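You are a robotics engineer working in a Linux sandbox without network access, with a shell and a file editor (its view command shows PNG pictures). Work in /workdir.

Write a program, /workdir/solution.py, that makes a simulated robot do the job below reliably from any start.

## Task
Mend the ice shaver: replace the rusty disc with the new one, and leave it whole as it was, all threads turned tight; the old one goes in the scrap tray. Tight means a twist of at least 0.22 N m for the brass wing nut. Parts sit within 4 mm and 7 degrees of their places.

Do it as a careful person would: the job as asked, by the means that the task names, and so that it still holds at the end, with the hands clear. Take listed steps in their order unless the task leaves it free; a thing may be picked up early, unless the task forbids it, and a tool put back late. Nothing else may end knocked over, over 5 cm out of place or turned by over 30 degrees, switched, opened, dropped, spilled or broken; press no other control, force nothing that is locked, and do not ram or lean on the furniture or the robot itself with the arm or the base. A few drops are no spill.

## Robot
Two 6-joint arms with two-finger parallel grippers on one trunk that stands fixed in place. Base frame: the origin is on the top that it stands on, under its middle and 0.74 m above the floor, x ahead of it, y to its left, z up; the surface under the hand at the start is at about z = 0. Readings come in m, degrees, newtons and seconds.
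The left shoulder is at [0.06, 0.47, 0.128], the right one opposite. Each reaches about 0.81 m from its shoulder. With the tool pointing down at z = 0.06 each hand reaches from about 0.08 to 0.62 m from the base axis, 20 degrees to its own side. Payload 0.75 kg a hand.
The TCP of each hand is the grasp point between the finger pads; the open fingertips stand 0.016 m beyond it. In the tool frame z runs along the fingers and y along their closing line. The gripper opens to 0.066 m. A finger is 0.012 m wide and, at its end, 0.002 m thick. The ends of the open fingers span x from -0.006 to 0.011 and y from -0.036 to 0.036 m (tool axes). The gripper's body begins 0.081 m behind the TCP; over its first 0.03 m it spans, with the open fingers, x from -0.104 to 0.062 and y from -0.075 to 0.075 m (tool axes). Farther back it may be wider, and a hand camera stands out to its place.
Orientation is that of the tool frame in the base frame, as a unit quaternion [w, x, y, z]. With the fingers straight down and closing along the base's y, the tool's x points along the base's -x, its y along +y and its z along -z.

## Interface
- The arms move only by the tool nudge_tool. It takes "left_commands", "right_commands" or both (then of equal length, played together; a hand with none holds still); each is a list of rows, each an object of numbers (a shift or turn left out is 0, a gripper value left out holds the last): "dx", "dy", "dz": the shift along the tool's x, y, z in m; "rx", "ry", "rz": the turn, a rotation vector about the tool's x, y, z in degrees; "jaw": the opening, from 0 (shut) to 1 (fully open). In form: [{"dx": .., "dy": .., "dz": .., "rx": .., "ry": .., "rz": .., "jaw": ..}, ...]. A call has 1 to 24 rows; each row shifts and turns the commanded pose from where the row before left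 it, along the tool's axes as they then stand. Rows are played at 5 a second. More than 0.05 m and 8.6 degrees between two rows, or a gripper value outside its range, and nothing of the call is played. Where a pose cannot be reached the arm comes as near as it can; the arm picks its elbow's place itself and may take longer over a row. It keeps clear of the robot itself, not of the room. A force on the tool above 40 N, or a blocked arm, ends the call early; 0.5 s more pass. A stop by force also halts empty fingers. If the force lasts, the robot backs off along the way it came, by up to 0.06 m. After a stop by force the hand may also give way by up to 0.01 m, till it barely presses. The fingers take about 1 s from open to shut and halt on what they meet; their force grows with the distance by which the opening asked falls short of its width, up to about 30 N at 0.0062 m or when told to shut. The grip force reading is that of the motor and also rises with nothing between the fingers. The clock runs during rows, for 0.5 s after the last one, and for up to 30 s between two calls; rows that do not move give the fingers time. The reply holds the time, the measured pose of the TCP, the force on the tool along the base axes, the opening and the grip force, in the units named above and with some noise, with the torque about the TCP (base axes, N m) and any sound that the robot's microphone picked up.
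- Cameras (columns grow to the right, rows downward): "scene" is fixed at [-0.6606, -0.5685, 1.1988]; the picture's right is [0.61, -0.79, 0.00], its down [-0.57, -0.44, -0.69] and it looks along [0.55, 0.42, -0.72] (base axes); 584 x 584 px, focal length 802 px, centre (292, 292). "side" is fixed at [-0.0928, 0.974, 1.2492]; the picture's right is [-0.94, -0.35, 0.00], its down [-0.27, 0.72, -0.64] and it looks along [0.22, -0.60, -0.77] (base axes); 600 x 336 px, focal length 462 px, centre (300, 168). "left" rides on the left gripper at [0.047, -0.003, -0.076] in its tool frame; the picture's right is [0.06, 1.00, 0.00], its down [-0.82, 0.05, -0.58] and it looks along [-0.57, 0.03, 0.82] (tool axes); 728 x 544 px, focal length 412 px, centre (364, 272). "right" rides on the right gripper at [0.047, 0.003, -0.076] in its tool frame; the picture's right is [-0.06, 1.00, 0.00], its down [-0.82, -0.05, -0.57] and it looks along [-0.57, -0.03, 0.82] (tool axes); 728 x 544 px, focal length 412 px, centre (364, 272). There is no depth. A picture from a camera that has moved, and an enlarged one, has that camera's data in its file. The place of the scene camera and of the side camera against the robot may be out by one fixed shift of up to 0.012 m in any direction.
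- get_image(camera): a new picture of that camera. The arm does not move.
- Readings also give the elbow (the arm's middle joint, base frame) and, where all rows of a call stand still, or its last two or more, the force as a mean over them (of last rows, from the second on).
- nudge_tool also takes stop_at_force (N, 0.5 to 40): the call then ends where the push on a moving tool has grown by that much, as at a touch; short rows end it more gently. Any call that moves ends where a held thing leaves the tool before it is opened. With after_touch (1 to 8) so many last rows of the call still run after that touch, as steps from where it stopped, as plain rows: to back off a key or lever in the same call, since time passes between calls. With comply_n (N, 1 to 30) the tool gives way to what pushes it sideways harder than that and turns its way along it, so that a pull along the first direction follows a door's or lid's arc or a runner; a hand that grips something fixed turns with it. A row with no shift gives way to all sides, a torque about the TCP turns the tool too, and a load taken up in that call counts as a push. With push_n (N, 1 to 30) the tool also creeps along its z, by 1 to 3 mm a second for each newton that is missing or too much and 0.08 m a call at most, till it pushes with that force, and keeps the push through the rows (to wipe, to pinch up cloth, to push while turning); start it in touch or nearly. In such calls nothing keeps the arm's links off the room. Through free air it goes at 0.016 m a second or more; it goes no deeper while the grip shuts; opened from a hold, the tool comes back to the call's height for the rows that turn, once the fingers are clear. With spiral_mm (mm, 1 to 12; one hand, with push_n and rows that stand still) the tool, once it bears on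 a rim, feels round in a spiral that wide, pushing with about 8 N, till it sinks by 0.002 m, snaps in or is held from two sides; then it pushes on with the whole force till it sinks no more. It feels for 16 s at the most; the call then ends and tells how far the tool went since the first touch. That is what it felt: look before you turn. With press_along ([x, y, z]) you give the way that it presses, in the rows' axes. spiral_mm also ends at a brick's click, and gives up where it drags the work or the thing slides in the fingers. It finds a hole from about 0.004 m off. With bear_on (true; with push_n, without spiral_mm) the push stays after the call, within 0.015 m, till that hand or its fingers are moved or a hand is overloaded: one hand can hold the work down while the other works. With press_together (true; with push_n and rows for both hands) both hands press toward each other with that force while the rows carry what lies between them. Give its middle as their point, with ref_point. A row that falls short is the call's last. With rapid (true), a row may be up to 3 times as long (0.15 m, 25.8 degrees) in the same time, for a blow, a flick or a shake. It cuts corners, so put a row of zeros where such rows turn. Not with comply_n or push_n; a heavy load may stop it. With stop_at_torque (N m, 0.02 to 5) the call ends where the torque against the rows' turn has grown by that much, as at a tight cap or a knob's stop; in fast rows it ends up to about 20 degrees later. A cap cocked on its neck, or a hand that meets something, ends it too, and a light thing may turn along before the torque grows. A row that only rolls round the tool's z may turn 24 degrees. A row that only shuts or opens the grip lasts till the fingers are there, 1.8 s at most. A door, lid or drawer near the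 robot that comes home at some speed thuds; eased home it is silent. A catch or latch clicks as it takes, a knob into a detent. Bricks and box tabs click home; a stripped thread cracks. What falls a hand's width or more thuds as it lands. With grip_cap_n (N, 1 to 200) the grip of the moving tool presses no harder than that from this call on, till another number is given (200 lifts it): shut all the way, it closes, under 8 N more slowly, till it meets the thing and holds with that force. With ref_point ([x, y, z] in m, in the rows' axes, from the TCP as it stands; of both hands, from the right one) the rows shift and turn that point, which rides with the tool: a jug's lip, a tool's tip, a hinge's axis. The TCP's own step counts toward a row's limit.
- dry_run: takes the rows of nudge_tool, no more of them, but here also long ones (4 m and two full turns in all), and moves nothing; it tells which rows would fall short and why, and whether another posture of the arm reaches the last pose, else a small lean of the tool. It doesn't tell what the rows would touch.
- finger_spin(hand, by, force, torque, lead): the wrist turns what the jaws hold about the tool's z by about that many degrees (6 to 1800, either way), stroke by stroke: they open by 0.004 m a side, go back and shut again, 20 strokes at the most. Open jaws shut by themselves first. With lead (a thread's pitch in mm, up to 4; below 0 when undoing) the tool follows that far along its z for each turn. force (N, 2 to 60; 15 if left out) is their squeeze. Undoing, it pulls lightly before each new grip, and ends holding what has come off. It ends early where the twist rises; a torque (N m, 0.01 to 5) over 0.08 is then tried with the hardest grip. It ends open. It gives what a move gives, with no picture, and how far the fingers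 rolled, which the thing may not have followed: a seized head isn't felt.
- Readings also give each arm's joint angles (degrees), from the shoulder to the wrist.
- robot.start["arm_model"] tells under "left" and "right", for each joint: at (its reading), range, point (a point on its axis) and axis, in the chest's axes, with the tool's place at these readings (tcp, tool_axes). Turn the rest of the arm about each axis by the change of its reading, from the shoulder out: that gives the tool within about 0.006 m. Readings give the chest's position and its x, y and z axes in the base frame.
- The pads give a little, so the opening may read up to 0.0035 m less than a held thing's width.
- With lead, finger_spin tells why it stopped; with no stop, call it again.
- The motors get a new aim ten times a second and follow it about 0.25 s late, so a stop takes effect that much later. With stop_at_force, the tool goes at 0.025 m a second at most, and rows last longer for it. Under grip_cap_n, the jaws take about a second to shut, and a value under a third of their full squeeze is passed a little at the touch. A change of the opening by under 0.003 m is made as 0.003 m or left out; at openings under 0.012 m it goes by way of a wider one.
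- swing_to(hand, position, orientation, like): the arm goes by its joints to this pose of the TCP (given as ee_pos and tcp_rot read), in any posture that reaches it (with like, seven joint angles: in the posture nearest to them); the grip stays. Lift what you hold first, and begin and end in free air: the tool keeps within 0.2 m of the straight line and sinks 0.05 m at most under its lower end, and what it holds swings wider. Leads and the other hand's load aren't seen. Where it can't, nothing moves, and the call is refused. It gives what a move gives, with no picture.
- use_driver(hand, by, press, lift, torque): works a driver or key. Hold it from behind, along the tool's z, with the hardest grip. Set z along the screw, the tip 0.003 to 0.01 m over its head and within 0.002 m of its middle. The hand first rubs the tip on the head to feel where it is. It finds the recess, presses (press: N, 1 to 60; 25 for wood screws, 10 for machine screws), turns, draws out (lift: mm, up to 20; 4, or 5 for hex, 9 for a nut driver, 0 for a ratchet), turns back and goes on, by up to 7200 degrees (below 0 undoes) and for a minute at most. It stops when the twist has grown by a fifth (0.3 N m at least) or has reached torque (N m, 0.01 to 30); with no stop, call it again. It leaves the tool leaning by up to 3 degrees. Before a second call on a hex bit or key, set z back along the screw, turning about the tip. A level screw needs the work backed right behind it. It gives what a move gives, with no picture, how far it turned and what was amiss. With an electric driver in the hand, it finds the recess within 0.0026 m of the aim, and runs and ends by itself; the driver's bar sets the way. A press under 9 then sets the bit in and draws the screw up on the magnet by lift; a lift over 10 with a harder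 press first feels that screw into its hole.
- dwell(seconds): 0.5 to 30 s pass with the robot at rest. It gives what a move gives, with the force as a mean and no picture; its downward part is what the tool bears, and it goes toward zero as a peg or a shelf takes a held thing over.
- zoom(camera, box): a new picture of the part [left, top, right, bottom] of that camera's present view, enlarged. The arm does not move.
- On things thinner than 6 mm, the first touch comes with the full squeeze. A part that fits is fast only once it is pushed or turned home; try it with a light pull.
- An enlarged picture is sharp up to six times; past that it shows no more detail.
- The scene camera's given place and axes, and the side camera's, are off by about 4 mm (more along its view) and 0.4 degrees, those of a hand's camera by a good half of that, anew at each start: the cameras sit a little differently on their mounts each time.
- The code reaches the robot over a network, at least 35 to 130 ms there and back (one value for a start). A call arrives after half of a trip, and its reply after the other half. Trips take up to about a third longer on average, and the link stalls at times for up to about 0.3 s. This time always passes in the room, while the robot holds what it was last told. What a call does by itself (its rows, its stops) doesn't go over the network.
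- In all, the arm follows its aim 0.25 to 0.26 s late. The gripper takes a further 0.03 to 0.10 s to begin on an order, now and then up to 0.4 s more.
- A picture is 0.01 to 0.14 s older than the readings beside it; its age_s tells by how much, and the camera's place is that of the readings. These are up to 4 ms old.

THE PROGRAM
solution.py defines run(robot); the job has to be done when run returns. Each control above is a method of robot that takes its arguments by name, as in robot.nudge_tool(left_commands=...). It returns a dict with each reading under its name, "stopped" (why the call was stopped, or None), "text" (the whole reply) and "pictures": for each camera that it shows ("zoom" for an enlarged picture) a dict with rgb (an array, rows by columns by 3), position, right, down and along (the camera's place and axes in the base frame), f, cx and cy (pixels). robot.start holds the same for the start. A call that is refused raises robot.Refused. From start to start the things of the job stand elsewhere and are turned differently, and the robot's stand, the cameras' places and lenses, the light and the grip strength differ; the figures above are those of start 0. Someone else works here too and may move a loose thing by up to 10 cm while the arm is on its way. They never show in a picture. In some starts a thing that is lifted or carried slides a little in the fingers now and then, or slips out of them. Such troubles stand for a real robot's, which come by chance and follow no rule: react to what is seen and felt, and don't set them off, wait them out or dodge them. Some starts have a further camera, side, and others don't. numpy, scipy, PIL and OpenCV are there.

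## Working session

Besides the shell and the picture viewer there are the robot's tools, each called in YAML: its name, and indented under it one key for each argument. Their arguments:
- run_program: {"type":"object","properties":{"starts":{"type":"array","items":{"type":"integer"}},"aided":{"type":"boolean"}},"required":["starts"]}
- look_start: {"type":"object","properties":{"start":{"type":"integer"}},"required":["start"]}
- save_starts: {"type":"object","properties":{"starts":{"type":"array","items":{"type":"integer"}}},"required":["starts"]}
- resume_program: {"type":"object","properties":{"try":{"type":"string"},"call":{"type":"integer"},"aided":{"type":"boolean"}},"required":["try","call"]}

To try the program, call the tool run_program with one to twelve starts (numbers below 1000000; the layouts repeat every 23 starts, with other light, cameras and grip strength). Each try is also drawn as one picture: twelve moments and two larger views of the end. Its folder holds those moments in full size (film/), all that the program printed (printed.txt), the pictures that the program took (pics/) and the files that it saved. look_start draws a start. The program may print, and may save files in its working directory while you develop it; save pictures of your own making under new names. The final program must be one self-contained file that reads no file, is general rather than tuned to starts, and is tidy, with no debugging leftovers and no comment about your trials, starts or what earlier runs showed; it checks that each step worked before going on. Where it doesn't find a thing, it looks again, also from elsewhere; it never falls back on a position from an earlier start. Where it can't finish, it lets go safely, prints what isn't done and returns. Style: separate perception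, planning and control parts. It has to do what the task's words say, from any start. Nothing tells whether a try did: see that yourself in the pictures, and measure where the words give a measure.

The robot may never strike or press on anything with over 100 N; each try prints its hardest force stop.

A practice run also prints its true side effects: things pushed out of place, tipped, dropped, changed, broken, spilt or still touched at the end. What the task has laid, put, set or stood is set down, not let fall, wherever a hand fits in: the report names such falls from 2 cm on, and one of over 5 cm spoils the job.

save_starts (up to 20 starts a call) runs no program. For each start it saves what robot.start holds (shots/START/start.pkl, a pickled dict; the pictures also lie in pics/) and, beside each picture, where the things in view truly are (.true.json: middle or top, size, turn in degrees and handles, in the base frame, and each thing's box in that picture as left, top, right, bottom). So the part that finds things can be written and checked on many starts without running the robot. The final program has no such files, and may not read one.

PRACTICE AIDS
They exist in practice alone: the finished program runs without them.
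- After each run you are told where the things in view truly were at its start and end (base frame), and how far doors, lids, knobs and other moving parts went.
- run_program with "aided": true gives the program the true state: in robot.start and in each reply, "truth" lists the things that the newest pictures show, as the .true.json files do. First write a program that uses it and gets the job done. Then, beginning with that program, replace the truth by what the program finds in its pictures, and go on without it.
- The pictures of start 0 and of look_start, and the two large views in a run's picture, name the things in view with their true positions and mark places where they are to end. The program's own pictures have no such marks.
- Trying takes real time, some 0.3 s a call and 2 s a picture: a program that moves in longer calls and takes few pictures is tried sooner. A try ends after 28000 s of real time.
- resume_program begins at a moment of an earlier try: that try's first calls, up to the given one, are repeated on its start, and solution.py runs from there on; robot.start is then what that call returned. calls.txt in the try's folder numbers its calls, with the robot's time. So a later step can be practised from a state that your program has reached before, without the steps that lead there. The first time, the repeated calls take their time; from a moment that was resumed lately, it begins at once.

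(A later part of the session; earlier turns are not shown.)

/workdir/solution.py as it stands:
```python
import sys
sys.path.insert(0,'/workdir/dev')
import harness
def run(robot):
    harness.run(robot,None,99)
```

View /tmp/a.png

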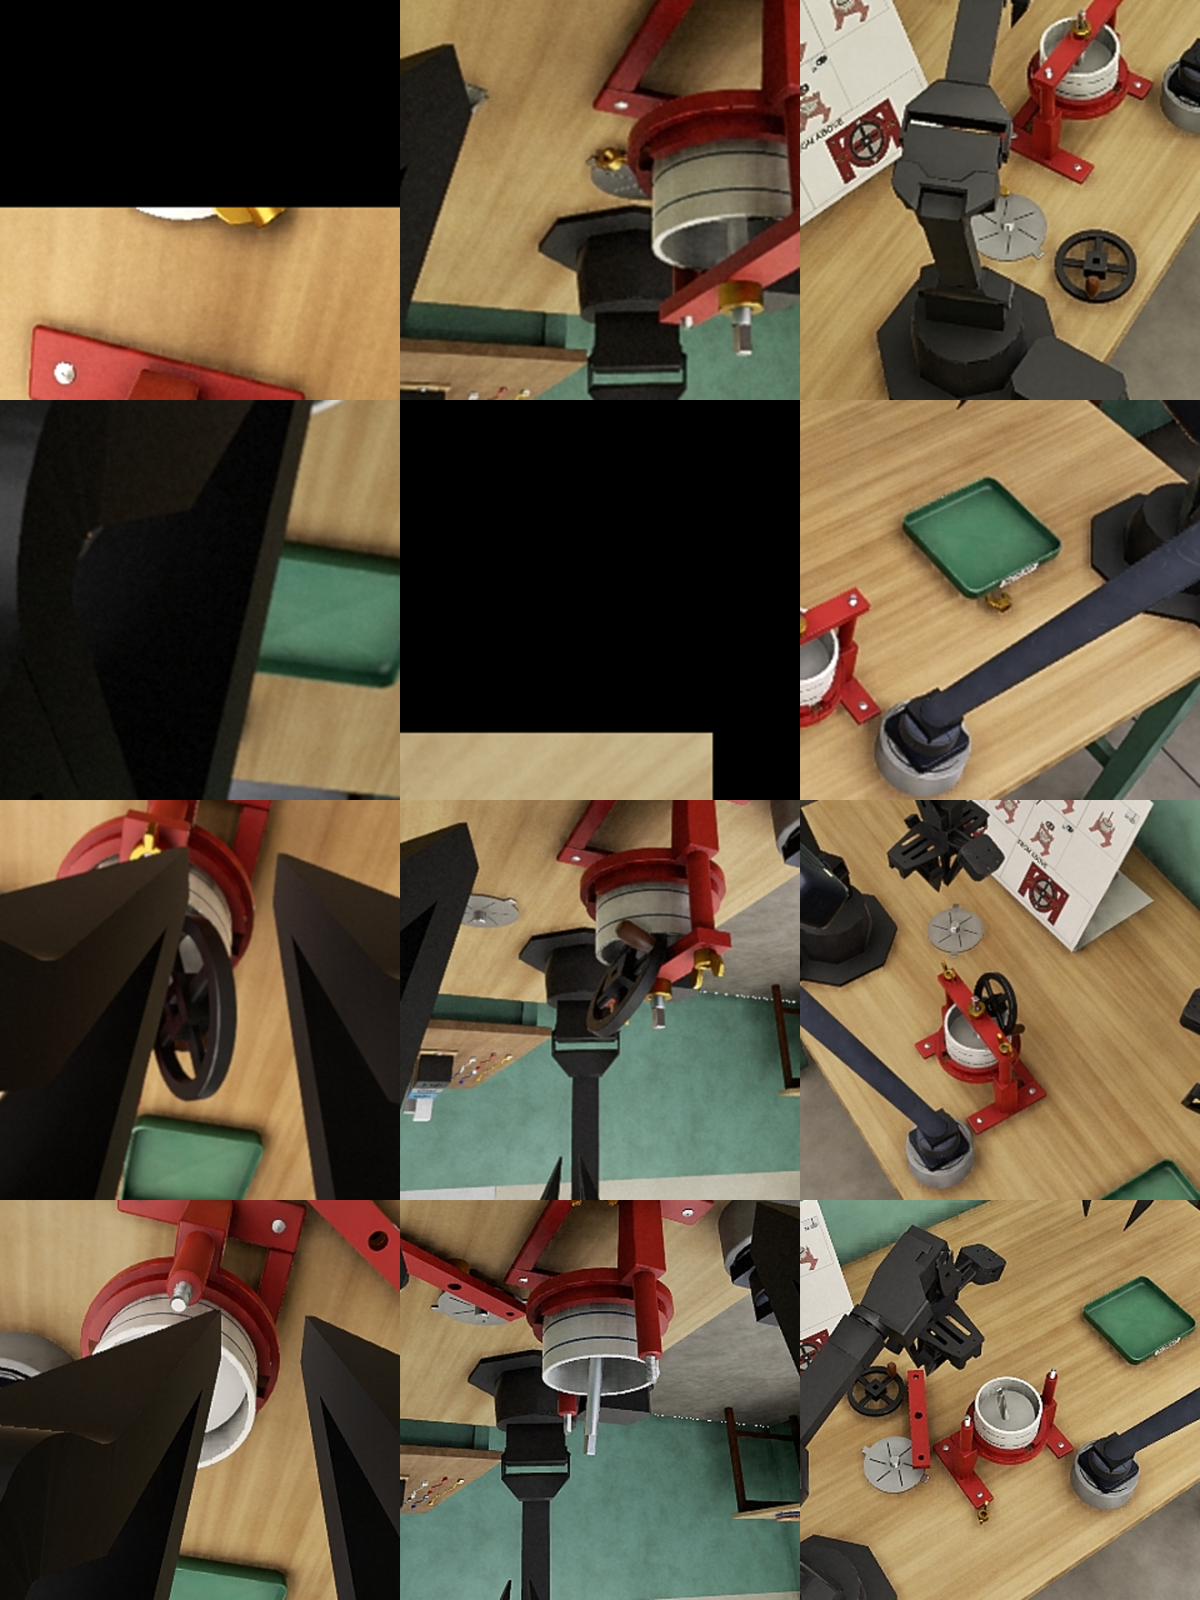

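```bash
cd /workdir && wc -l src/*.py && cat build.py && ls runs | tail -20 && cat /tmp/ed.py
```

```text
    28 src/00_head.py
   198 src/10_geom.py
    48 src/15_chain.py
   243 src/20_shapes.py
   344 src/30_vision.py
    75 src/40_calib.py
   263 src/45_bench.py
   249 src/50_plan.py
   228 src/60_arm.py
   388 src/70_worker.py
   200 src/80_job.py
  2264 total
"""build.py final | dev [state.pkl [last step]]"""
import sys,glob
code=''.join(open(f).read() for f in sorted(glob.glob('/workdir/src/*.py')))
compile(code,'sol','exec')
open('/workdir/dev/sol.py','w').write(code)
if sys.argv[1]=='final': open('/workdir/solution.py','w').write(code)
else:
    state=sys.argv[2] if len(sys.argv)>2 and sys.argv[2]!='-' else None
    last=(int(sys.argv[3]) if sys.argv[3].isdigit() else sys.argv[3]) if len(sys.argv)>3 else 99
    open('/workdir/solution.py','w').write(f"import sys\nsys.path.insert(0,'/workdir/dev')\nimport harness\ndef run(robot):\n    harness.run(robot,{state!r},{last!r})\n")
print(len(code.splitlines()),'lines')
027_start12
027_start14
027_start15
027_start16
027_start17
027_start18
027_start4
027_start6
028_start102
028_start103
028_start104
028_start105
028_start106
028_start107
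028_start108
028_start109
028_start110
028_start111
028_start112
028_start113
def sub(p,a,b,n=1):
    p='/workdir/src/'+p; s=open(p).read(); assert s.count(a)>=1,(p,a); assert n!=1 or s.count(a)==1,(p,a,s.count(a)); open(p,'w').write(s.replace(a,b))
def between(p,a,b,new):
    """replace from the start of a up to the start of b (or the end of the file)"""
    p='/workdir/src/'+p; s=open(p).read(); assert s.count(a)==1,(p,a,s.count(a)); i=s.index(a); j=s.index(b,i+1) if b else len(s)
    open(p,'w').write(s[:i]+new+s[j:])
```

```bash
cd /workdir && cat src/00_head.py src/10_geom.py src/20_shapes.py
```

```text
"""Replace the rusty disc of a hand-cranked ice shaver.

The left hand takes the shaver apart, lays the parts out on the table, fits the
new disc and builds everything up again; the right hand bins the old disc.
The arms' readings are too coarse for these fits, so each grip and each fit is
guided by the hand's camera: drawings of the parts are matched to its pictures.

Sections: geometry, drawings, perception, planning, control, the job.
Lengths are in metres, angles in degrees, and a pose is a 4 x 4 matrix.
"""
import copy
from collections import namedtuple
from contextlib import suppress
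from dataclasses import dataclass
from functools import cache, partial
from itertools import permutations, product

import cv2
import numpy as np
from scipy.spatial import ConvexHull
from scipy.spatial.transform import Rotation

MM = 0.001
UP = np.array([0.0, 0.0, 1.0])


class Failure(Exception):
    """A step did not work."""


# =============================================================================
# Geometry
# =============================================================================

def turn(vector):
    """Rotation matrix of a rotation vector."""
    return cv2.Rodrigues(np.radians(np.asarray(vector, float)))[0]


def turn_vector(matrix):
    return Rotation.from_matrix(matrix).as_rotvec(degrees=True)


def pose(position=(0, 0, 0), rotation=None, yaw=0.0):
    result = np.eye(4)
    result[:3, :3] = turn(yaw * UP) if rotation is None else rotation
    result[:3, 3] = position
    return result


def down(yaw, lean=0.0):
    """The tool pointing down, or leaning, with its camera looking along yaw."""
    return turn(yaw * UP) @ turn([0, -lean, 0]) @ np.diag([-1.0, 1, -1])


def inverse(frame):
    return pose(-frame[:3, :3].T @ frame[:3, 3], frame[:3, :3].T)


def apply(frame, points):
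    return np.asarray(points) @ frame[:3, :3].T + frame[:3, 3]


def shifted(frame, offset):
    return pose(offset) @ frame


def raised(frame, height):
    return shifted(frame, height * UP)


def motion(twist, pivot):
    """The rigid motion that turns by twist[3:] about pivot and shifts by twist[:3]."""
    rotation = turn(twist[3:])
    return pose(pivot + twist[:3] - rotation @ pivot, rotation)


def difference(goal, frame):
    """Shift and turn, along the world's axes, that take frame to goal."""
    return np.r_[goal[:3, 3] - frame[:3, 3], turn_vector(goal[:3, :3] @ frame[:3, :3].T)]


def yaw_of(frame):
    return float(np.degrees(np.arctan2(frame[1, 0] - frame[0, 1], frame[0, 0] + frame[1, 1])))


def heading_of(tool):
    return yaw_of(tool @ np.diag([-1, 1, -1, 1]))


def tilt_of(frame):
    return float(np.degrees(np.arccos(np.clip(frame[2, 2], -1, 1))))


def position(frame):
    return frame[:3, 3]


def height_of(frame):
    return float(frame[2, 3])


def wrap(angle, period=360.0):
    return (angle + period / 2) % period - period / 2


def norm(vector):
    return float(np.linalg.norm(vector))


def unit(vectors):
    return vectors / np.maximum(np.linalg.norm(vectors, axis=-1, keepdims=True), 1e-12)


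def grid(centre, reach, step):
    """Points on a level square grid, within reach of centre."""
    ticks = np.arange(-int(reach / step), int(reach / step) + 1) * step
    offsets = np.stack(np.meshgrid(ticks, ticks, 0.0), -1).reshape(-1, 3)
    return centre + offsets[np.linalg.norm(offsets, axis=1) <= reach * 1.01]


def sample_segments(starts, ends, spacing):
    """Points and directions at about even spacing along straight segments."""
    spans = ends - starts
    counts = np.maximum(1, np.round(np.linalg.norm(spans, axis=1) / spacing)).astype(int)
    index = np.repeat(np.arange(len(counts)), counts)
    rank = np.arange(counts.sum()) - np.repeat(np.cumsum(counts) - counts, counts)
    share = (rank + 0.5) / counts[index]
    return starts[index] + share[:, None] * spans[index], unit(spans)[index]


class Hull:
    """A convex solid, given by its corners."""

    def __init__(self, corners, material, trust=1.0):
        self.corners = np.asarray(corners, float)
        self.material, self.trust = material, trust
        hull = ConvexHull(self.corners)
        self.planes = hull.equations[np.unique(hull.equations.round(5), axis=0, return_index=True)[1]]
        pairs = set()
        for facet, neighbours in enumerate(hull.neighbors):
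            for corner, other in enumerate(neighbours):
                if hull.equations[facet, :3] @ hull.equations[other, :3] < 0.99:
                    pairs.add(tuple(sorted(np.delete(hull.simplices[facet], corner))))
        self.pairs = np.array(sorted(pairs))
        self.centre = (self.corners.min(0) + self.corners.max(0)) / 2
        self.radius = np.linalg.norm(self.corners - self.centre, axis=1).max()

    def edges(self, eye, spacing):
        return sample_segments(self.corners[self.pairs[:, 0]], self.corners[self.pairs[:, 1]], spacing)

    def hit(self, eye, rays):
        """Distance to the solid along each ray (inf for a miss) and the normal there."""
        slope = rays @ self.planes[:, :3].T + 1e-15
        reach = -(self.planes[:, :3] @ eye + self.planes[:, 3]) / slope
        entries = np.where(slope < 0, reach, -np.inf)
        entry, leave = entries.max(1), np.where(slope > 0, reach, np.inf).min(1)
        return np.where((entry < leave) & (entry > 0), entry, np.inf), self.planes[entries.argmax(1), :3]


class Tube:
    """An upright cylinder, optionally bored, and optionally slotted along x."""

    def __init__(self, outer, low, high, material, inner=0.0, at=(0, 0), slot=0.0, trust=1.0):
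        self.outer, self.inner, self.low, self.high, self.slot = outer, inner, low, high, slot
        self.material, self.trust = material, trust
        self.at = np.array([at[0], at[1], 0.0])
        self.centre = self.at + UP * (low + high) / 2
        self.radius = np.hypot(outer, (high - low) / 2)
        ring = np.radians(np.arange(0, 360, 22.5))
        self.corners = self.at + np.array([[outer * np.cos(a), outer * np.sin(a), z]
                                           for a in ring for z in (low, high)])

    def edges(self, eye, spacing):
        points, tangents, starts, ends = [], [], [], []
        for radius in (self.outer, self.inner)[:1 + (self.inner > 0)]:
            count = max(12, int(2 * np.pi * radius / spacing))
            angle = (np.arange(count) + 0.5) * 2 * np.pi / count
            angle = angle[np.abs(radius * np.sin(angle)) >= self.slot / 2]
            for z in (self.low, self.high):
                points.append(np.c_[radius * np.cos(angle), radius * np.sin(angle), np.full(len(angle), z)])
                tangents.append(np.c_[-np.sin(angle), np.cos(angle), 0 * angle])
        x, y, _ = eye - self.at
        if np.hypot(x, y) > self.outer * 1.02:
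            for side in (-1, 1):
                angle = np.arctan2(y, x) + side * np.arccos(self.outer / np.hypot(x, y))
                rim = (self.outer + 2e-5) * np.array([np.cos(angle), np.sin(angle), 0])
                if abs(rim[1]) >= self.slot / 2:
                    starts.append(rim + self.low * UP)
                    ends.append(rim + self.high * UP)
        if self.slot:
            near, far = (np.sqrt(r ** 2 - self.slot ** 2 / 4) for r in (self.inner, self.outer))
            for sx in (-1, 1):
                for sy in (-1, 1):
                    face = [[sx * r, sy * self.slot / 2, z] for r, z in
                            ((near, self.low), (far, self.low), (far, self.high), (near, self.high))]
                    starts += face
                    ends += face[1:] + face[:1]
        if starts:
            straight = sample_segments(np.array(starts), np.array(ends), spacing)
            points.append(straight[0])
            tangents.append(straight[1])
        return np.vstack(points) + self.at, np.vstack(tangents)

    def hit(self, eye, rays):
        eye = eye - self.at
        flat = (rays[:, :2] ** 2).sum(1) + 1e-15
        middle = -(rays[:, :2] @ eye[:2]) / flat
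        miss = eye[:2] @ eye[:2] - middle ** 2 * flat
        with np.errstate(invalid="ignore"):
            options = [(np.where(rays[:, 2] < 0, self.high, self.low) - eye[2]) / (rays[:, 2] + 1e-15),
                       middle - np.sqrt((self.outer ** 2 - miss) / flat),
                       middle + np.sqrt((self.inner ** 2 - miss) / flat)]
            if self.slot:
                options.append((np.sign(rays[:, 1]) * self.slot / 2 - eye[1]) / (rays[:, 1] + 1e-15))
            reach = np.array(options)
            spots = eye + reach[..., None] * rays
            radius = np.hypot(spots[..., 0], spots[..., 1])
            solid = ((reach > 0) & (radius < self.outer + 1e-7) & (radius > self.inner - 1e-7)
                     & (spots[..., 2] > self.low - 1e-7) & (spots[..., 2] < self.high + 1e-7)
                     & (np.abs(spots[..., 1]) > self.slot / 2 - 1e-7))
        reach = np.where(solid, reach, np.inf)
        face, each = reach.argmin(0), np.arange(len(rays))
        outward = unit(np.nan_to_num(spots[face, each]) * [1, 1, 0])
        normals = np.array([-np.sign(rays) * UP, outward, -outward, -np.sign(rays) * [0, 1, 0]])
        return reach[face, each], normals[face, each]


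# =============================================================================
# Drawings of the things and of the robot
# =============================================================================

WOOD, RED, DARK, WHITE, STEEL, BRASS, RUST, BROWN, HOLE, GREEN, FINGER = range(11)
COLOURS = np.array([(195, 155, 95), (145, 28, 28), (45, 43, 42), (190, 185, 170), (150, 148, 142),
                    (190, 150, 35), (120, 80, 55), (85, 40, 20), (0, 0, 0), (50, 125, 80), (18, 17, 15)], float)

# Mean and spread of log(red / green), log(green / blue) and log(green), against the table's wood.
TINTS = {WOOD: ((0, 0, -0.15), (0.05, 0.06, 0.4)), RED: ((1.0, -0.25, -1.2), (0.27, 0.14, 0.6)),
         DARK: ((-0.14, -0.32, -1.5), (0.12, 0.13, 0.4)), WHITE: ((-0.16, -0.35, 0.1), (0.06, 0.07, 0.45)),
         STEEL: ((-0.16, -0.35, 0), (0.06, 0.07, 0.45)), BRASS: ((0.2, 0.75, -0.7), (0.3, 0.25, 0.9)),
         RUST: ((0.35, 0.04, -0.85), (0.08, 0.13, 0.45)), GREEN: ((-0.65, -0.1, -0.3), (0.08, 0.08, 0.45))}


def expected_contrast():
    """Direction of the colour change between two materials; zero where gloss makes it unsure."""
    table = unit(COLOURS[None] - COLOURS[:, None])
    unsure = [(STEEL, WHITE), (BRASS, WOOD), (STEEL, BRASS), (DARK, FINGER), (DARK, BROWN), (RED, BROWN)]
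    for one, other in unsure + [(HOLE, material) for material in range(len(COLOURS))]:
        table[one, other] = table[other, one] = 0
    for grey in (STEEL, WHITE):
        table[WOOD, grey] = unit(np.array([-0.6, -0.1, 0.8]))
        table[grey, WOOD] = -table[WOOD, grey]
    return table


def expected_clarity():
    """How far an edge between two materials can be relied on."""
    table = 1 - 0.6 * np.eye(len(COLOURS))
    table[FINGER, FINGER] = 0
    table[FINGER, DARK] = table[DARK, FINGER] = 0.3
    return table


CONTRAST, CLARITY = expected_contrast(), expected_clarity()


def box(xs, ys, zs, material, trust=1.0):
    return Hull([(x, y, z) for x in xs for y in ys for z in zs], material, trust)


def block(xs, ys, zs, material, trust=1.0):
    """A box, in millimetres."""
    return box(*(np.array(span) * MM for span in (xs, ys, zs)), material, trust)


def lathe(outer, low, high, material, inner=0.0, at=(0, 0), slot=0.0, trust=1.0):
    """A tube, in millimetres."""
    return Tube(outer * MM, low * MM, high * MM, material, inner * MM, np.array(at) * MM, slot * MM, trust)


SIDES = (-1, 1)
POST = 78
TRAY_FLOOR = 4 * MM


def draw_frame():
    solids = [block((46.1, 64.3), (-65, 65), (0, 5.8), RED), lathe(66, 70.5, 81.5, RED, inner=44.1),
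              lathe(60.1, 81.5, 93.9, RED, inner=51.9, slot=18), lathe(44, 52, 70.4, STEEL, trust=0)]
    for s in SIDES:
        solids += [block((-64.5, 64.5), (s * 65, s * 97.7), (0, 6), RED),
                   block((-13.5, 13.5), (s * 64, s * 89.9), (6, 81.2), RED),
                   lathe(8.8, 81.2, 150, RED, at=(0, s * POST)), lathe(3.7, 150, 166.5, STEEL, at=(0, s * POST)),
                   lathe(3, 166.5, 169.2, STEEL, at=(0, s * POST))]
        solids += [lathe(4.5, 6, 6.5, STEEL, at=(t * 47.5, s * 81.5)) for t in SIDES]
    return solids


def draw_disc(material):
    solids = [lathe(50, 0, 4, material), lathe(8, 4, 17.2, material)]
    solids += [block((s * 49, s * 60), (-5.7, 5.7), (0, 4), material) for s in SIDES]
    blade = block((12.9, 41), (3.9, 5.9), (3, 4.1), HOLE).corners
    return solids + [Hull(blade @ turn((9.35 + angle) * UP).T, HOLE) for angle in range(0, 360, 60)]


def draw_drum():
    return [lathe(50.1, 0, 51.8, WHITE, inner=46)] + [
        lathe(50.2, z - 0.9, z + 0.9, DARK, inner=49) for z in (15, 37)]


def draw_spindle():
    solids = [lathe(44.6, 9, 13, STEEL), lathe(6, 13, 93, STEEL), block((-3.55, 3.55), (-3.55, 3.55), (93, 108.9), STEEL)]
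    return solids + [lathe(2, 0, 9, STEEL, at=turn(angle * UP)[:2, 0] * 30, trust=0) for angle in range(0, 360, 90)]


def draw_bar():
    return [block((-13.9, 13.9), (-91.9, 91.9), (0, 11.9), RED), lathe(12.6, 11.9, 26.1, BRASS, inner=7.3)] + [
        lathe(4.8, 11.8, 12, HOLE, at=(0, s * POST)) for s in SIDES]


def draw_nut():
    wing = [(6, 1.9), (16.85, 7.75), (19.8, 15.35), (16.9, 22.4), (11.05, 21.6), (6, 9)]
    return [lathe(8.1, 0, 10.7, BRASS, inner=4.8)] + [
        Hull(np.array([(t * 1.7, s * y, z) for y, z in wing for t in SIDES]) * MM, BRASS) for s in SIDES]


def draw_wheel():
    solids = [lathe(49.9, 2, 11.4, DARK, inner=40.3), lathe(7.8, 11.4, 38.5, BROWN, at=(0, -41.9), trust=0.3)]
    for s in SIDES:
        solids += [block((s * 4.45, s * 13.5), (-13.5, 13.5), (0, 17.6), DARK),
                   block((-4.45, 4.45), (s * 4.45, s * 13.5), (0, 17.6), DARK),
                   block((s * 13.5, s * 41), (-4.5, 4.5), (4, 9.2), DARK),
                   block((-4.5, 4.5), (s * 13.5, s * 41), (4, 9.2), DARK)]
    return solids


def draw_finger(side):
    """One finger in the tool's axes, with the jaws shut."""
    blade = [(x, y, z) for x, z in ((8.4, 16.1), (-1.7, 16.0)) for y in (0, 1.5)]
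    blade += [(x, y, z) for x, z in ((20.5, -45.2), (-23.6, -45.8)) for y in (6.07, 29)]
    root = [(x, y, z) for y in (5.5, 24) for x, z in ((25, -45), (30, -49), (32, -57), (30, -72), (-17, -72), (-17, -45))]
    return [Hull(np.array(corners) * [1, side, 1] * MM, FINGER, trust) for corners, trust in ((blade, 1), (root, 0))]


def draw_tray():
    solids = [block((-72, 72), (-77, 77), (0, TRAY_FLOOR / MM), GREEN, trust=0)]
    for s in SIDES:
        solids += [block((s * 72, s * 75), (-70, 70), (0, 22), GREEN), block((-65, 65), (s * 77, s * 80), (0, 22), GREEN)]
    return solids


def draw_leaflet():
    def prism(section, half, trust):
        return Hull(np.array([(x, s * half, z) for x, z in section for s in SIDES]) * MM, WHITE, trust)
    return [prism([(-96, 1), (-95, 0), (57, 264), (58, 263)], 210, 1), prism([(-94, 0), (96, 0), (57, 258)], 205, 0)]


def draw_mast():
    """The camera mast, in the base frame."""
    pole = [lathe(24, z, z + 1, DARK, at=(x, 0)).corners for x, z in ((-3, 80), (-168, 580))]
    return [lathe(46, 0, 45, STEEL, trust=0), lathe(36, 45, 90, DARK, trust=0), Hull(np.vstack(pole), DARK, 0)]


def draw_limbs(joints):
    """An arm's links, between the given points."""
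    knob = block((-28, 28), (-28, 28), (-28, 28), DARK).corners
    return [Hull(np.vstack([knob + one, knob + other]), DARK, 0) for one, other in zip(joints, joints[1:])]


FRAME = draw_frame()
FINGERS = {side: draw_finger(side) for side in SIDES}
PALM = [block((-25, 25), (-75, 75), (-110, -79), DARK, 0), block((-104, -25), (-32, 32), (-120, -81), DARK, 0),
        block((25, 63), (-20, 20), (-110, -72), DARK, 0)]
PEDESTAL = [lathe(106, 0, 90, DARK, trust=0), lathe(62, 90, 160, DARK, trust=0),
            block((-230, 0), (-80, 80), (0, 97), DARK, trust=0)]  # as wide as the robot keeps clear of it

HEADING = -90  # of the hand while it works on the shaver
STROKE = (-135, 45)  # the headings between which it turns a nut
PADS = np.array([3, 0, 12]) * MM  # where the fingers hold a part, in the tool's axes
OPENING = 0.066
PITCH = 1.2 * MM

Grip = namedtuple("Grip", "pose width")


def grips(spot, width, step, first=0):
    """Grips from above, every step degrees round a part, the best first; spot is the tool's place at heading 0."""
    turns = sorted(wrap(np.arange(0, 360, step)), key=lambda angle: (abs(wrap(angle, 180)), abs(angle)))
    return [Grip(pose(yaw=HEADING + first + angle) @ pose(np.array(spot) * MM, down(0)), width * MM) for angle in turns]


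def leaning(upright, leans=(0, 15, -15, 30, -30)):
    """The same grips with the hand leaning about its pads."""
    return [Grip(raised(frame, 2 * MM * bool(lean)) @ motion(np.r_[0, 0, 0, 0, lean, 0], PADS), width)
            for lean in leans for frame, width in upright]


def carried_by(frame, some):
    return [Grip(frame @ grip.pose, grip.width) for grip in some]


def tipped(solids, angle):
    """The pose of a part that touches the table, turned about its y."""
    rotation = turn([0, angle, 0])
    return pose(-min((solid.corners @ rotation[2]).min() for solid in solids) * UP, rotation)


@dataclass
class Part:
    solids: list
    period: float  # the span of turns in which it looks different
    home: np.ndarray = None  # its pose in the shaver
    entry: float = None  # its height over home where it comes free
    grips: list = None  # those with which it can be fitted
    spares: list = None  # grips that will do to lay it elsewhere
    mate: str = None  # the loose part that it has to meet on its way home
    gate: float = None  # the height by which it has met its mate
    rests: tuple = (pose(),)  # the poses in which it stays on the table, upright first
    stances: tuple = (pose(),)  # those in which it may be let go there, the best first
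    righting: tuple = ()  # grips with which it can be stood up again


WHEEL, BAR, SPINDLE, DRUM = "hand wheel", "cross bar", "press spindle", "ice drum"
OLD_DISC, NEW_DISC, NUTS = "rusty disc", "new disc", ("left wing nut", "right wing nut")
SHAVER, TRAY, LEAFLET, MAST = "shaver's frame", "scrap tray", "leaflet", "mast"
STACK = (DRUM, SPINDLE, BAR, *NUTS, WHEEL)  # what lies over the disc, from the bottom up


def describe_wheel():
    hub = partial(grips, (3, 0, 28), 26.4)
    return Part(draw_wheel(), 360, pose(0.185 * UP), 0.016, hub(180), leaning(hub(90)), SPINDLE, 0.009)


def describe_bar():
    middle = grips((3, 0, 19.5), 27.7, 180)
    along = [grip for y in (0, 20, -20, 40, -40) for grip in carried_by(pose((0, y * MM, 0)), leaning(middle))]
    return Part(draw_bar(), 180, pose(0.150 * UP), 0.051, middle, along, SPINDLE, 0.027)


def describe_spindle():
    square = grips((3, 0, 111.5), 7.5, 90)
    return Part(draw_spindle(), 90, pose(0.092 * UP), 0.046, square, leaning(square), DRUM, 0.028)


def describe_drum():
    wall = grips((3, 48.2, 50), 2.5, 15)
    return Part(draw_drum(), 15, pose(0.086 * UP), 0.008, wall, leaning(wall + grips((3, -48.2, 50), 2.5, 15)))


def describe_disc(material):
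    boss = grips((3, 0, 23.5), 15.4, 15)
    return Part(draw_disc(material), 180, pose(0.082 * UP), 0.012, boss, leaning(boss))


def describe_nut(side):
    """A fallen nut is taken by the tips of its wings, with the hand leaning over to its top as far as it can."""
    solids = draw_nut()
    stances = [tipped(solids, angle) for angle in (0, 18, -18, 24, -24, 118.7)]
    body, tips = partial(grips, width=15.4, step=180), partial(grips, width=39.6, step=180, first=90)
    standing = [grip for yaw in (0, 20, -20) for grip in body((3, 0, 19.5), first=yaw)] + tips((3, 0, 25))
    fallen, lying = stances[-1], carried_by(pose((13.5 * MM, 0, 0)), tips((3, 0, 17)))
    righting = carried_by(inverse(fallen), leaning(lying[:1], [42]) + leaning(lying[1:], [-52]))
    spares = leaning(standing) + carried_by(inverse(fallen), leaning(lying, (0, 20, -20, 40, -40)))
    return Part(solids, 180, pose((0, side * POST * MM, 0.1622)), 0.007, body((0, 0, 19.5)), spares,
                rests=(pose(), fallen), stances=stances, righting=righting)


PARTS = {WHEEL: describe_wheel(), BAR: describe_bar(), SPINDLE: describe_spindle(), DRUM: describe_drum(),
         OLD_DISC: describe_disc(RUST), NEW_DISC: describe_disc(STEEL), NUTS[0]: describe_nut(1),
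         NUTS[1]: describe_nut(-1), TRAY: Part(draw_tray(), 180), LEAFLET: Part(draw_leaflet(), 90)}
```

```bash
cd /workdir && cat src/30_vision.py
```

```text
# =============================================================================
# Perception
# =============================================================================

class Picture:
    """One picture with its pinhole camera."""

    def __init__(self, data, camera=None):
        self.rgb = data["rgb"].astype(np.float32)
        self.focal = float(data["f"])
        self.centre = np.array([data["cx"], data["cy"]]) - 0.5
        self.size = np.array(self.rgb.shape[1::-1])
        axes = Rotation.from_matrix(np.c_[data["right"], data["down"], data["along"]]).as_matrix()
        self.camera = pose(data["position"], axes) if camera is None else camera
        self._blurred, self._likeness = {}, {}

    @property
    def eye(self):
        return self.camera[:3, 3]

    def seen_from(self, camera):
        """The same picture with its camera at another pose."""
        other = copy.copy(self)
        other.camera = camera
        return other

    def project(self, points):
        local = (points - self.eye) @ self.camera[:3, :3]
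        return self.centre + self.focal * local[..., :2] / np.maximum(local[..., 2:], 1e-4)

    def rays(self, pixels):
        local = np.c_[(pixels - self.centre) / self.focal, np.ones(len(pixels))]
        return unit(local @ self.camera[:3, :3].T)

    def shows(self, pixels, margin=3):
        return ((pixels > margin) & (pixels < self.size - 1 - margin)).all(-1)

    def colours(self, pixels, blur):
        """Colours at a two-dimensional array of pixel positions."""
        if blur not in self._blurred:
            self._blurred[blur] = cv2.GaussianBlur(self.rgb, (0, 0), blur)
        return cv2.remap(self._blurred[blur], pixels.astype(np.float32), None,
                         cv2.INTER_LINEAR, borderMode=cv2.BORDER_REPLICATE)

    def likeness(self, material):
        """How much each pixel looks like a material (0 to 1), whatever the light."""
        if material not in self._likeness:
            red, green, blue = np.moveaxis(np.log(cv2.GaussianBlur(self.rgb, (0, 0), 0.8) + 8), -1, 0)
            tints = np.stack([red - green, green - blue, green], -1)
            wood = tints[::3, ::3][((tints > (0, 0.27, 4.2)) & (tints < (0.4, 0.7, 5.6))).all(-1)[::3, ::3]]
            mean, spread = TINTS[material]
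            centre = mean + (np.median(wood, axis=0) if len(wood) > 500 else np.array([0.19, 0.4, 5.0]))
            distance = (((tints - centre) / spread) ** 2).sum(-1)
            self._likeness[material] = (1 / (1 + (distance / 6) ** 3)).astype(np.float32)
        return self._likeness[material]

    def pixel_grid(self, cell, margin=0):
        """The middles of square cells that tile the picture and a margin of cells round it."""
        columns, rows = (np.arange(-margin, count + margin) for count in self.size // cell)
        return (np.stack(np.meshgrid(columns, rows), -1) + 0.5) * cell - 0.5


Body = namedtuple("Body", "solids pose")
Hits = namedtuple("Hits", "distance normal material")
Edges = namedtuple("Edges", "point normal contrast weight owner")
Support = namedtuple("Support", "share count")


def cast(bodies, eye, rays):
    """What each ray meets first."""
    distance = np.where(rays[:, 2] < -1e-3, -eye[2] / np.minimum(rays[:, 2], -1e-3), 5.0)
    normal = np.tile(UP, (len(rays), 1))
    material = np.full(len(rays), WOOD)
    for body in bodies:
        origin = apply(inverse(body.pose), eye)
        local = rays @ body.pose[:3, :3]
        offsets = np.array([solid.centre for solid in body.solids]) - origin
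        reach = (offsets ** 2).sum(1) - np.array([solid.radius for solid in body.solids]) ** 2
        close = offsets @ local.T > np.where(reach > 0, np.sqrt(np.abs(reach)), -np.inf)[:, None]
        for solid, mask in zip(body.solids, close):
            index = np.flatnonzero(mask)
            if len(index):
                found, facing = solid.hit(origin, local[index])
                nearer = found < distance[index]
                index = index[nearer]
                distance[index], material[index] = found[nearer], solid.material
                normal[index] = facing[nearer] @ body.pose[:3, :3].T
    return Hits(distance, normal, material)


def outline(picture, bodies, spacing):
    """Points along all edges of the bodies, with their directions, weights and owners."""
    rows = []
    for owner, body in enumerate(bodies):
        eye = apply(inverse(body.pose), picture.eye)
        for solid in body.solids:
            if solid.trust > 0:
                point, tangent = solid.edges(eye, spacing * norm(solid.centre - eye) / picture.focal)
                rows.append((apply(body.pose, point), tangent @ body.pose[:3, :3].T,
                             np.full(len(point), solid.trust), np.full(len(point), owner)))
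    return [np.concatenate(column) for column in zip(*rows)]


def visible_edges(picture, bodies, others, spacing=5.0):
    """The edges of the bodies that the picture should show, and their index in the outline."""
    points, tangents, weights, owners = outline(picture, bodies, spacing)
    pixels = picture.project(points)
    along = (picture.project(points + 1e-4 * tangents) - pixels) / 1e-4
    depth = np.linalg.norm(points - picture.eye, axis=1)
    weights = weights * np.minimum(1, np.linalg.norm(along, axis=1) * depth / picture.focal)
    scene = list(bodies) + list(others)
    index = np.flatnonzero(picture.shows(pixels))
    index = index[cast(scene, picture.eye, picture.rays(pixels[index])).distance > depth[index] - 0.3 * MM]
    normals = unit(along[index] @ [[0, 1], [-1, 0]])
    before, after = (cast(scene, picture.eye, picture.rays(pixels[index] + side * normals))
                     for side in (-1.5, 1.5))
    crease = (before.normal * after.normal).sum(1) < 0.7
    step = np.abs(before.distance - after.distance) > 5 * MM + 12 * depth[index] / picture.focal
    differs = before.material != after.material
    covered = np.minimum(before.distance, after.distance) < depth[index] - 12 * MM
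    keep = (crease | step | differs) & ~covered
    weights = weights[index] * CLARITY[before.material, after.material]
    keep &= weights > 0
    edges = (points[index], normals, CONTRAST[before.material, after.material], weights, owners[index])
    return Edges(*(column[keep] for column in edges)), index[keep]


def edge_response(picture, pixels, edges, offsets, blur):
    """How much the picture looks like each edge, at offsets across it (0 to 1)."""
    step = offsets[1] - offsets[0]
    across = np.r_[offsets[0] - step, offsets, offsets[-1] + step]
    line = pixels[:, None] + across[:, None] * edges.normal[:, None]
    sideways = 1.5 * edges.normal[:, None] @ [[0, 1], [-1, 0]]
    colours = sum(picture.colours(line + k * sideways, blur) for k in (-1, 0, 1)) / 3
    slope = (colours[:, 2:] - colours[:, :-2]) / (2 * step) * np.hypot(blur, 0.8)
    slope = slope / (colours.mean((1, 2))[:, None, None] + 40)
    size = np.linalg.norm(slope, axis=2)
    agreement = np.einsum("nsc,nc->ns", slope, edges.contrast) / (size + 1e-9)
    signed = np.abs(edges.contrast).sum(1, keepdims=True) > 0
    size = size * np.where(signed, np.clip(0.45 + 0.9 * agreement, 0.05, 1), 1)
    return size / (size + 0.07)


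def edge_candidates(picture, edges, reach, count=4):
    """The likeliest offsets of each edge in the picture, and their strengths."""
    step = max(0.5, reach / 16)
    offsets = np.arange(-reach - step, reach + 1.5 * step, step)
    response = edge_response(picture, picture.project(edges.point), edges, offsets, max(0.6, step))
    left, middle, right = response[:, :-2], response[:, 1:-1], response[:, 2:]
    peaks = np.where((middle > left) & (middle >= right) & (middle > 0.16), middle, 0)
    exact = offsets[1:-1] + step * 0.5 * (left - right) / np.minimum(left - 2 * middle + right, -1e-6)
    best = np.argsort(-peaks, axis=1)[:, :count]
    strength = np.take_along_axis(peaks, best, 1)
    return np.where(strength > 0, np.take_along_axis(exact, best, 1), 0), strength


def edge_jacobian(picture, edges, pivot):
    """Pixels that each edge moves across itself per unit of a twist about pivot."""
    local = (edges.point - picture.eye) @ picture.camera[:3, :3]
    gradient = np.c_[edges.normal, -(edges.normal * local[:, :2]).sum(1) / local[:, 2]]
    gradient = (gradient * picture.focal / local[:, 2:]) @ picture.camera[:3, :3].T
    return np.c_[gradient, np.radians(np.cross(edges.point - pivot, gradient))]


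def weigh_candidates(misses, strength, width):
    """Soft choice among the candidates of each edge; weak or distant ones count for little."""
    likelihood = strength ** 2 * np.exp(-0.5 * (misses / width) ** 2)
    return likelihood / (likelihood.sum(1, keepdims=True) + 0.04)


class Mover:
    """Bodies and cameras that a fit may move as one.

    freedom is a 6 x n matrix; each column is a twist about pivot of one standard deviation.
    """

    def __init__(self, pivot, freedom, bodies=(), pictures=()):
        self.pivot, self.freedom = np.array(pivot, float), np.asarray(freedom, float)
        self.bodies, self.pictures = list(bodies), list(pictures)
        self.amount = np.zeros(self.freedom.shape[1])
        self.spread = self.freedom @ self.freedom.T

    @property
    def motion(self):
        return motion(self.freedom @ self.amount, self.pivot)


def loose(shift, angle):
    """Freedom to shift and turn every way; each is one value or one for each axis."""
    return np.diag(np.r_[np.broadcast_to(shift, 3), np.broadcast_to(angle, 3)])


def moved(frame, movers):
    for mover in reversed(movers):
        frame = mover.motion @ frame
    return frame


def fit(pictures, scene, names, movers, reach=6.0):
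    """Move the movers until the named bodies of the scene match the pictures.

    reach is how many pixels the first guess may be off.  Returns for each name the
    share of its edges that was found and how many were expected.
    """
    stages = [max(reach / 2 ** k, 2.5) for k in range(max(0, int(np.ceil(np.log2(reach / 2.5)))) + 1)]
    bounds = np.cumsum([len(mover.amount) for mover in movers])[:-1]
    for stage in stages + [2.5]:
        bodies = {name: Body(body.solids, moved(body.pose, [m for m in movers if name in m.bodies]))
                  for name, body in scene.items()}
        rows = []
        for picture in pictures:
            view = picture.seen_from(moved(picture.camera, [m for m in movers if picture in m.pictures]))
            edges, _ = visible_edges(view, [bodies[name] for name in names],
                                     [body for name, body in bodies.items() if name not in names])
            if len(edges.point):
                blocks = []
                for mover in movers:
                    sign = np.array([(name in mover.bodies) - (picture in mover.pictures) for name in names])
                    jacobian = edge_jacobian(view, edges, apply(mover.motion, mover.pivot))
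                    blocks.append(sign[edges.owner, None] * (jacobian @ mover.freedom))
                leeway = np.hypot(1.1, 0.45 * MM * view.focal / np.linalg.norm(edges.point - view.eye, axis=1))
                rows.append((np.hstack(blocks), *edge_candidates(view, edges, stage), leeway, edges.weight, edges.owner))
        if not rows:
            return {name: Support(0.0, 0.0) for name in names}
        jacobian, offsets, strength, leeway, weight, owner = map(np.concatenate, zip(*rows))
        amount = np.concatenate([mover.amount for mover in movers])
        change = np.zeros_like(amount)
        for width in np.geomspace(stage / 2, max(stage / 5, 0.6), 10):
            misses = offsets - (jacobian @ change)[:, None]
            shares = weigh_candidates(misses, strength, width) * weight[:, None] / (width + 1.5) ** 2
            information = jacobian.T @ (jacobian * shares.sum(1)[:, None]) + np.eye(len(amount))
            change = np.linalg.solve(information, jacobian.T @ (shares * offsets).sum(1) - amount)
        covariance = np.linalg.inv(information)
        for mover, index in zip(movers, np.split(np.arange(len(amount)), bounds)):
            mover.amount = (amount + change)[index]
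            mover.spread = mover.freedom @ covariance[np.ix_(index, index)] @ mover.freedom.T
    found = weight * (np.where(np.abs(misses) < leeway[:, None], strength, 0).max(1) > 0.25)
    expected = [weight[owner == k].sum() for k in range(len(names))]
    return {name: Support(found[owner == k].sum() / (expected[k] + 1e-9), expected[k])
            for k, name in enumerate(names)}


def overall(supports):
    """The supports of several bodies taken together."""
    count = sum(support.count for support in supports)
    return Support(sum(support.share * support.count for support in supports) / (count + 1e-9), count)


def materials_at(picture, bodies, pixels):
    return cast(bodies, picture.eye, picture.rays(pixels.reshape(-1, 2))).material.reshape(pixels.shape[:2])


def aim_at_red(picture, bodies, others, reach, cell=6):
    """Turn of the camera that lays the drawn red paint over the red in the picture."""
    margin = int(reach / cell) + 1
    inner, outer = picture.pixel_grid(cell), picture.pixel_grid(cell, margin)
    seen = cv2.resize(picture.likeness(RED), inner.shape[1::-1], interpolation=cv2.INTER_AREA)
    seen = (seen - 0.4) * (materials_at(picture, others, inner) == WOOD)
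    drawn = materials_at(picture, bodies, outer) == RED
    scores = cv2.matchTemplate(cv2.GaussianBlur(np.float32(drawn), (0, 0), 1), np.float32(seen), cv2.TM_CCORR)
    shift = (margin - np.array(np.unravel_index(scores.argmax(), scores.shape))[::-1]) * cell
    middle = outer[drawn].mean(0) if drawn.any() else picture.centre
    drawn_ray, seen_ray = picture.rays(np.array([middle, middle + shift]))
    return motion(np.r_[0, 0, 0, np.degrees(np.cross(seen_ray, drawn_ray))], picture.eye)


def placed(frame, bodies):
    return [Body(body.solids, frame @ body.pose) for body in bodies]


def corners_of(bodies):
    return np.vstack([apply(body.pose, solid.corners) for body in bodies for solid in body.solids])


def centre_of(body):
    corners = corners_of([body])
    return (corners.min(0) + corners.max(0)) / 2


def hidden_by(picture, bodies, rim=0):
    """The pixels that the bodies cover, with a rim of so many more."""
    covered = np.uint8(materials_at(picture, bodies, picture.pixel_grid(4)) != WOOD)
    covered = cv2.resize(covered, tuple(picture.size), interpolation=cv2.INTER_NEAREST)
    return cv2.dilate(covered, np.ones((2 * rim + 1, 2 * rim + 1))) > 0


class ColourSearch:
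    """Looks for a thing by its colours, in the part of a picture that known bodies leave free."""

    def __init__(self, picture, known):
        self.picture, self.free = picture, ~hidden_by(picture, known)
        self.maps = {}

    def evidence(self, material, points):
        """Above zero where a point shows the material, below where it shows another, zero where it is hidden."""
        if material not in self.maps:
            self.maps[material] = np.pad(self.free * (self.picture.likeness(material) - 0.3), 1)
        pixels = np.clip(self.picture.project(points) + 1.5, 0, self.picture.size + 1).astype(int)
        return self.maps[material][pixels[..., 1], pixels[..., 0]]

    def scores(self, bodies, shifts, detail):
        """For each shift of the bodies: how well their colours match and differ from what is round them."""
        picture = self.picture
        pixels = np.clip(picture.project(corners_of(bodies)), -picture.size, 2 * picture.size)
        low, high = pixels.min(0), pixels.max(0)
        ticks = np.linspace(1.15 * low - 0.15 * high, 1.15 * high - 0.15 * low, detail)
        rays = picture.rays(np.stack(np.meshgrid(*ticks.T), -1).reshape(-1, 2))
        hits = cast(bodies, picture.eye, rays)
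        points = picture.eye + hits.distance[:, None] * rays
        inside = hits.material != WOOD
        size = 1 + 2 * (detail // 14)
        around = (cv2.dilate(np.uint8(inside).reshape(detail, detail), np.ones((size, size))).ravel() > 0) & ~inside
        if not around.any():
            return np.zeros(len(shifts))
        total = -self.evidence(np.bincount(hits.material[inside]).argmax(), points[around] + shifts[:, None]).mean(1)
        for material in TINTS.keys() & set(hits.material[inside]):
            own = self.evidence(material, points[hits.material == material] + shifts[:, None])
            total += 1.3 * own.sum(1) / inside.sum()
        return total

    def scan(self, thing, rests, places, detail):
        """The best score at each place, with the pose that gives it."""
        middle = places[np.linalg.norm(places - np.median(places, axis=0), axis=1).argmin()]
        table = np.array([self.scores(placed(shifted(rest, middle), thing), places - middle, detail) for rest in rests])
        return table.max(0), [shifted(rests[best], place) for best, place in zip(table.argmax(0), places)]

    def candidates(self, thing, period, centre, reach, rest=np.eye(4)):
        """Up to three likely poses of a thing (bodies in its own axes) within reach of centre, the best first."""
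        size = np.linalg.norm(corners_of(placed(rest, thing))[:, :2], axis=1).max()
        step = np.clip(size / 4, 6 * MM, 0.02)
        places = grid(centre * [1, 1, 0], reach, step)
        places = places[self.picture.shows(self.picture.project(places), -0.1 * self.picture.size[0])]
        found = []
        if len(places):
            coarse, fine = ([pose(yaw=yaw) @ rest for yaw in wrap(np.arange(0, period, by), period)] for by in (22.5, 7.5))
            scores, _ = self.scan(thing, coarse, places, 16)
            while len(found) < 3 and scores.max() > 0.2:
                peak = places[scores.argmax()]
                scores[np.linalg.norm(places - peak, axis=1) < size] = 0
                close, poses = self.scan(thing, fine, grid(peak, 1.34 * step, step / 3), 44)
                found.append((close.max(), poses[close.argmax()]))
        return [frame for _, frame in sorted(found, key=lambda candidate: -candidate[0])]
```

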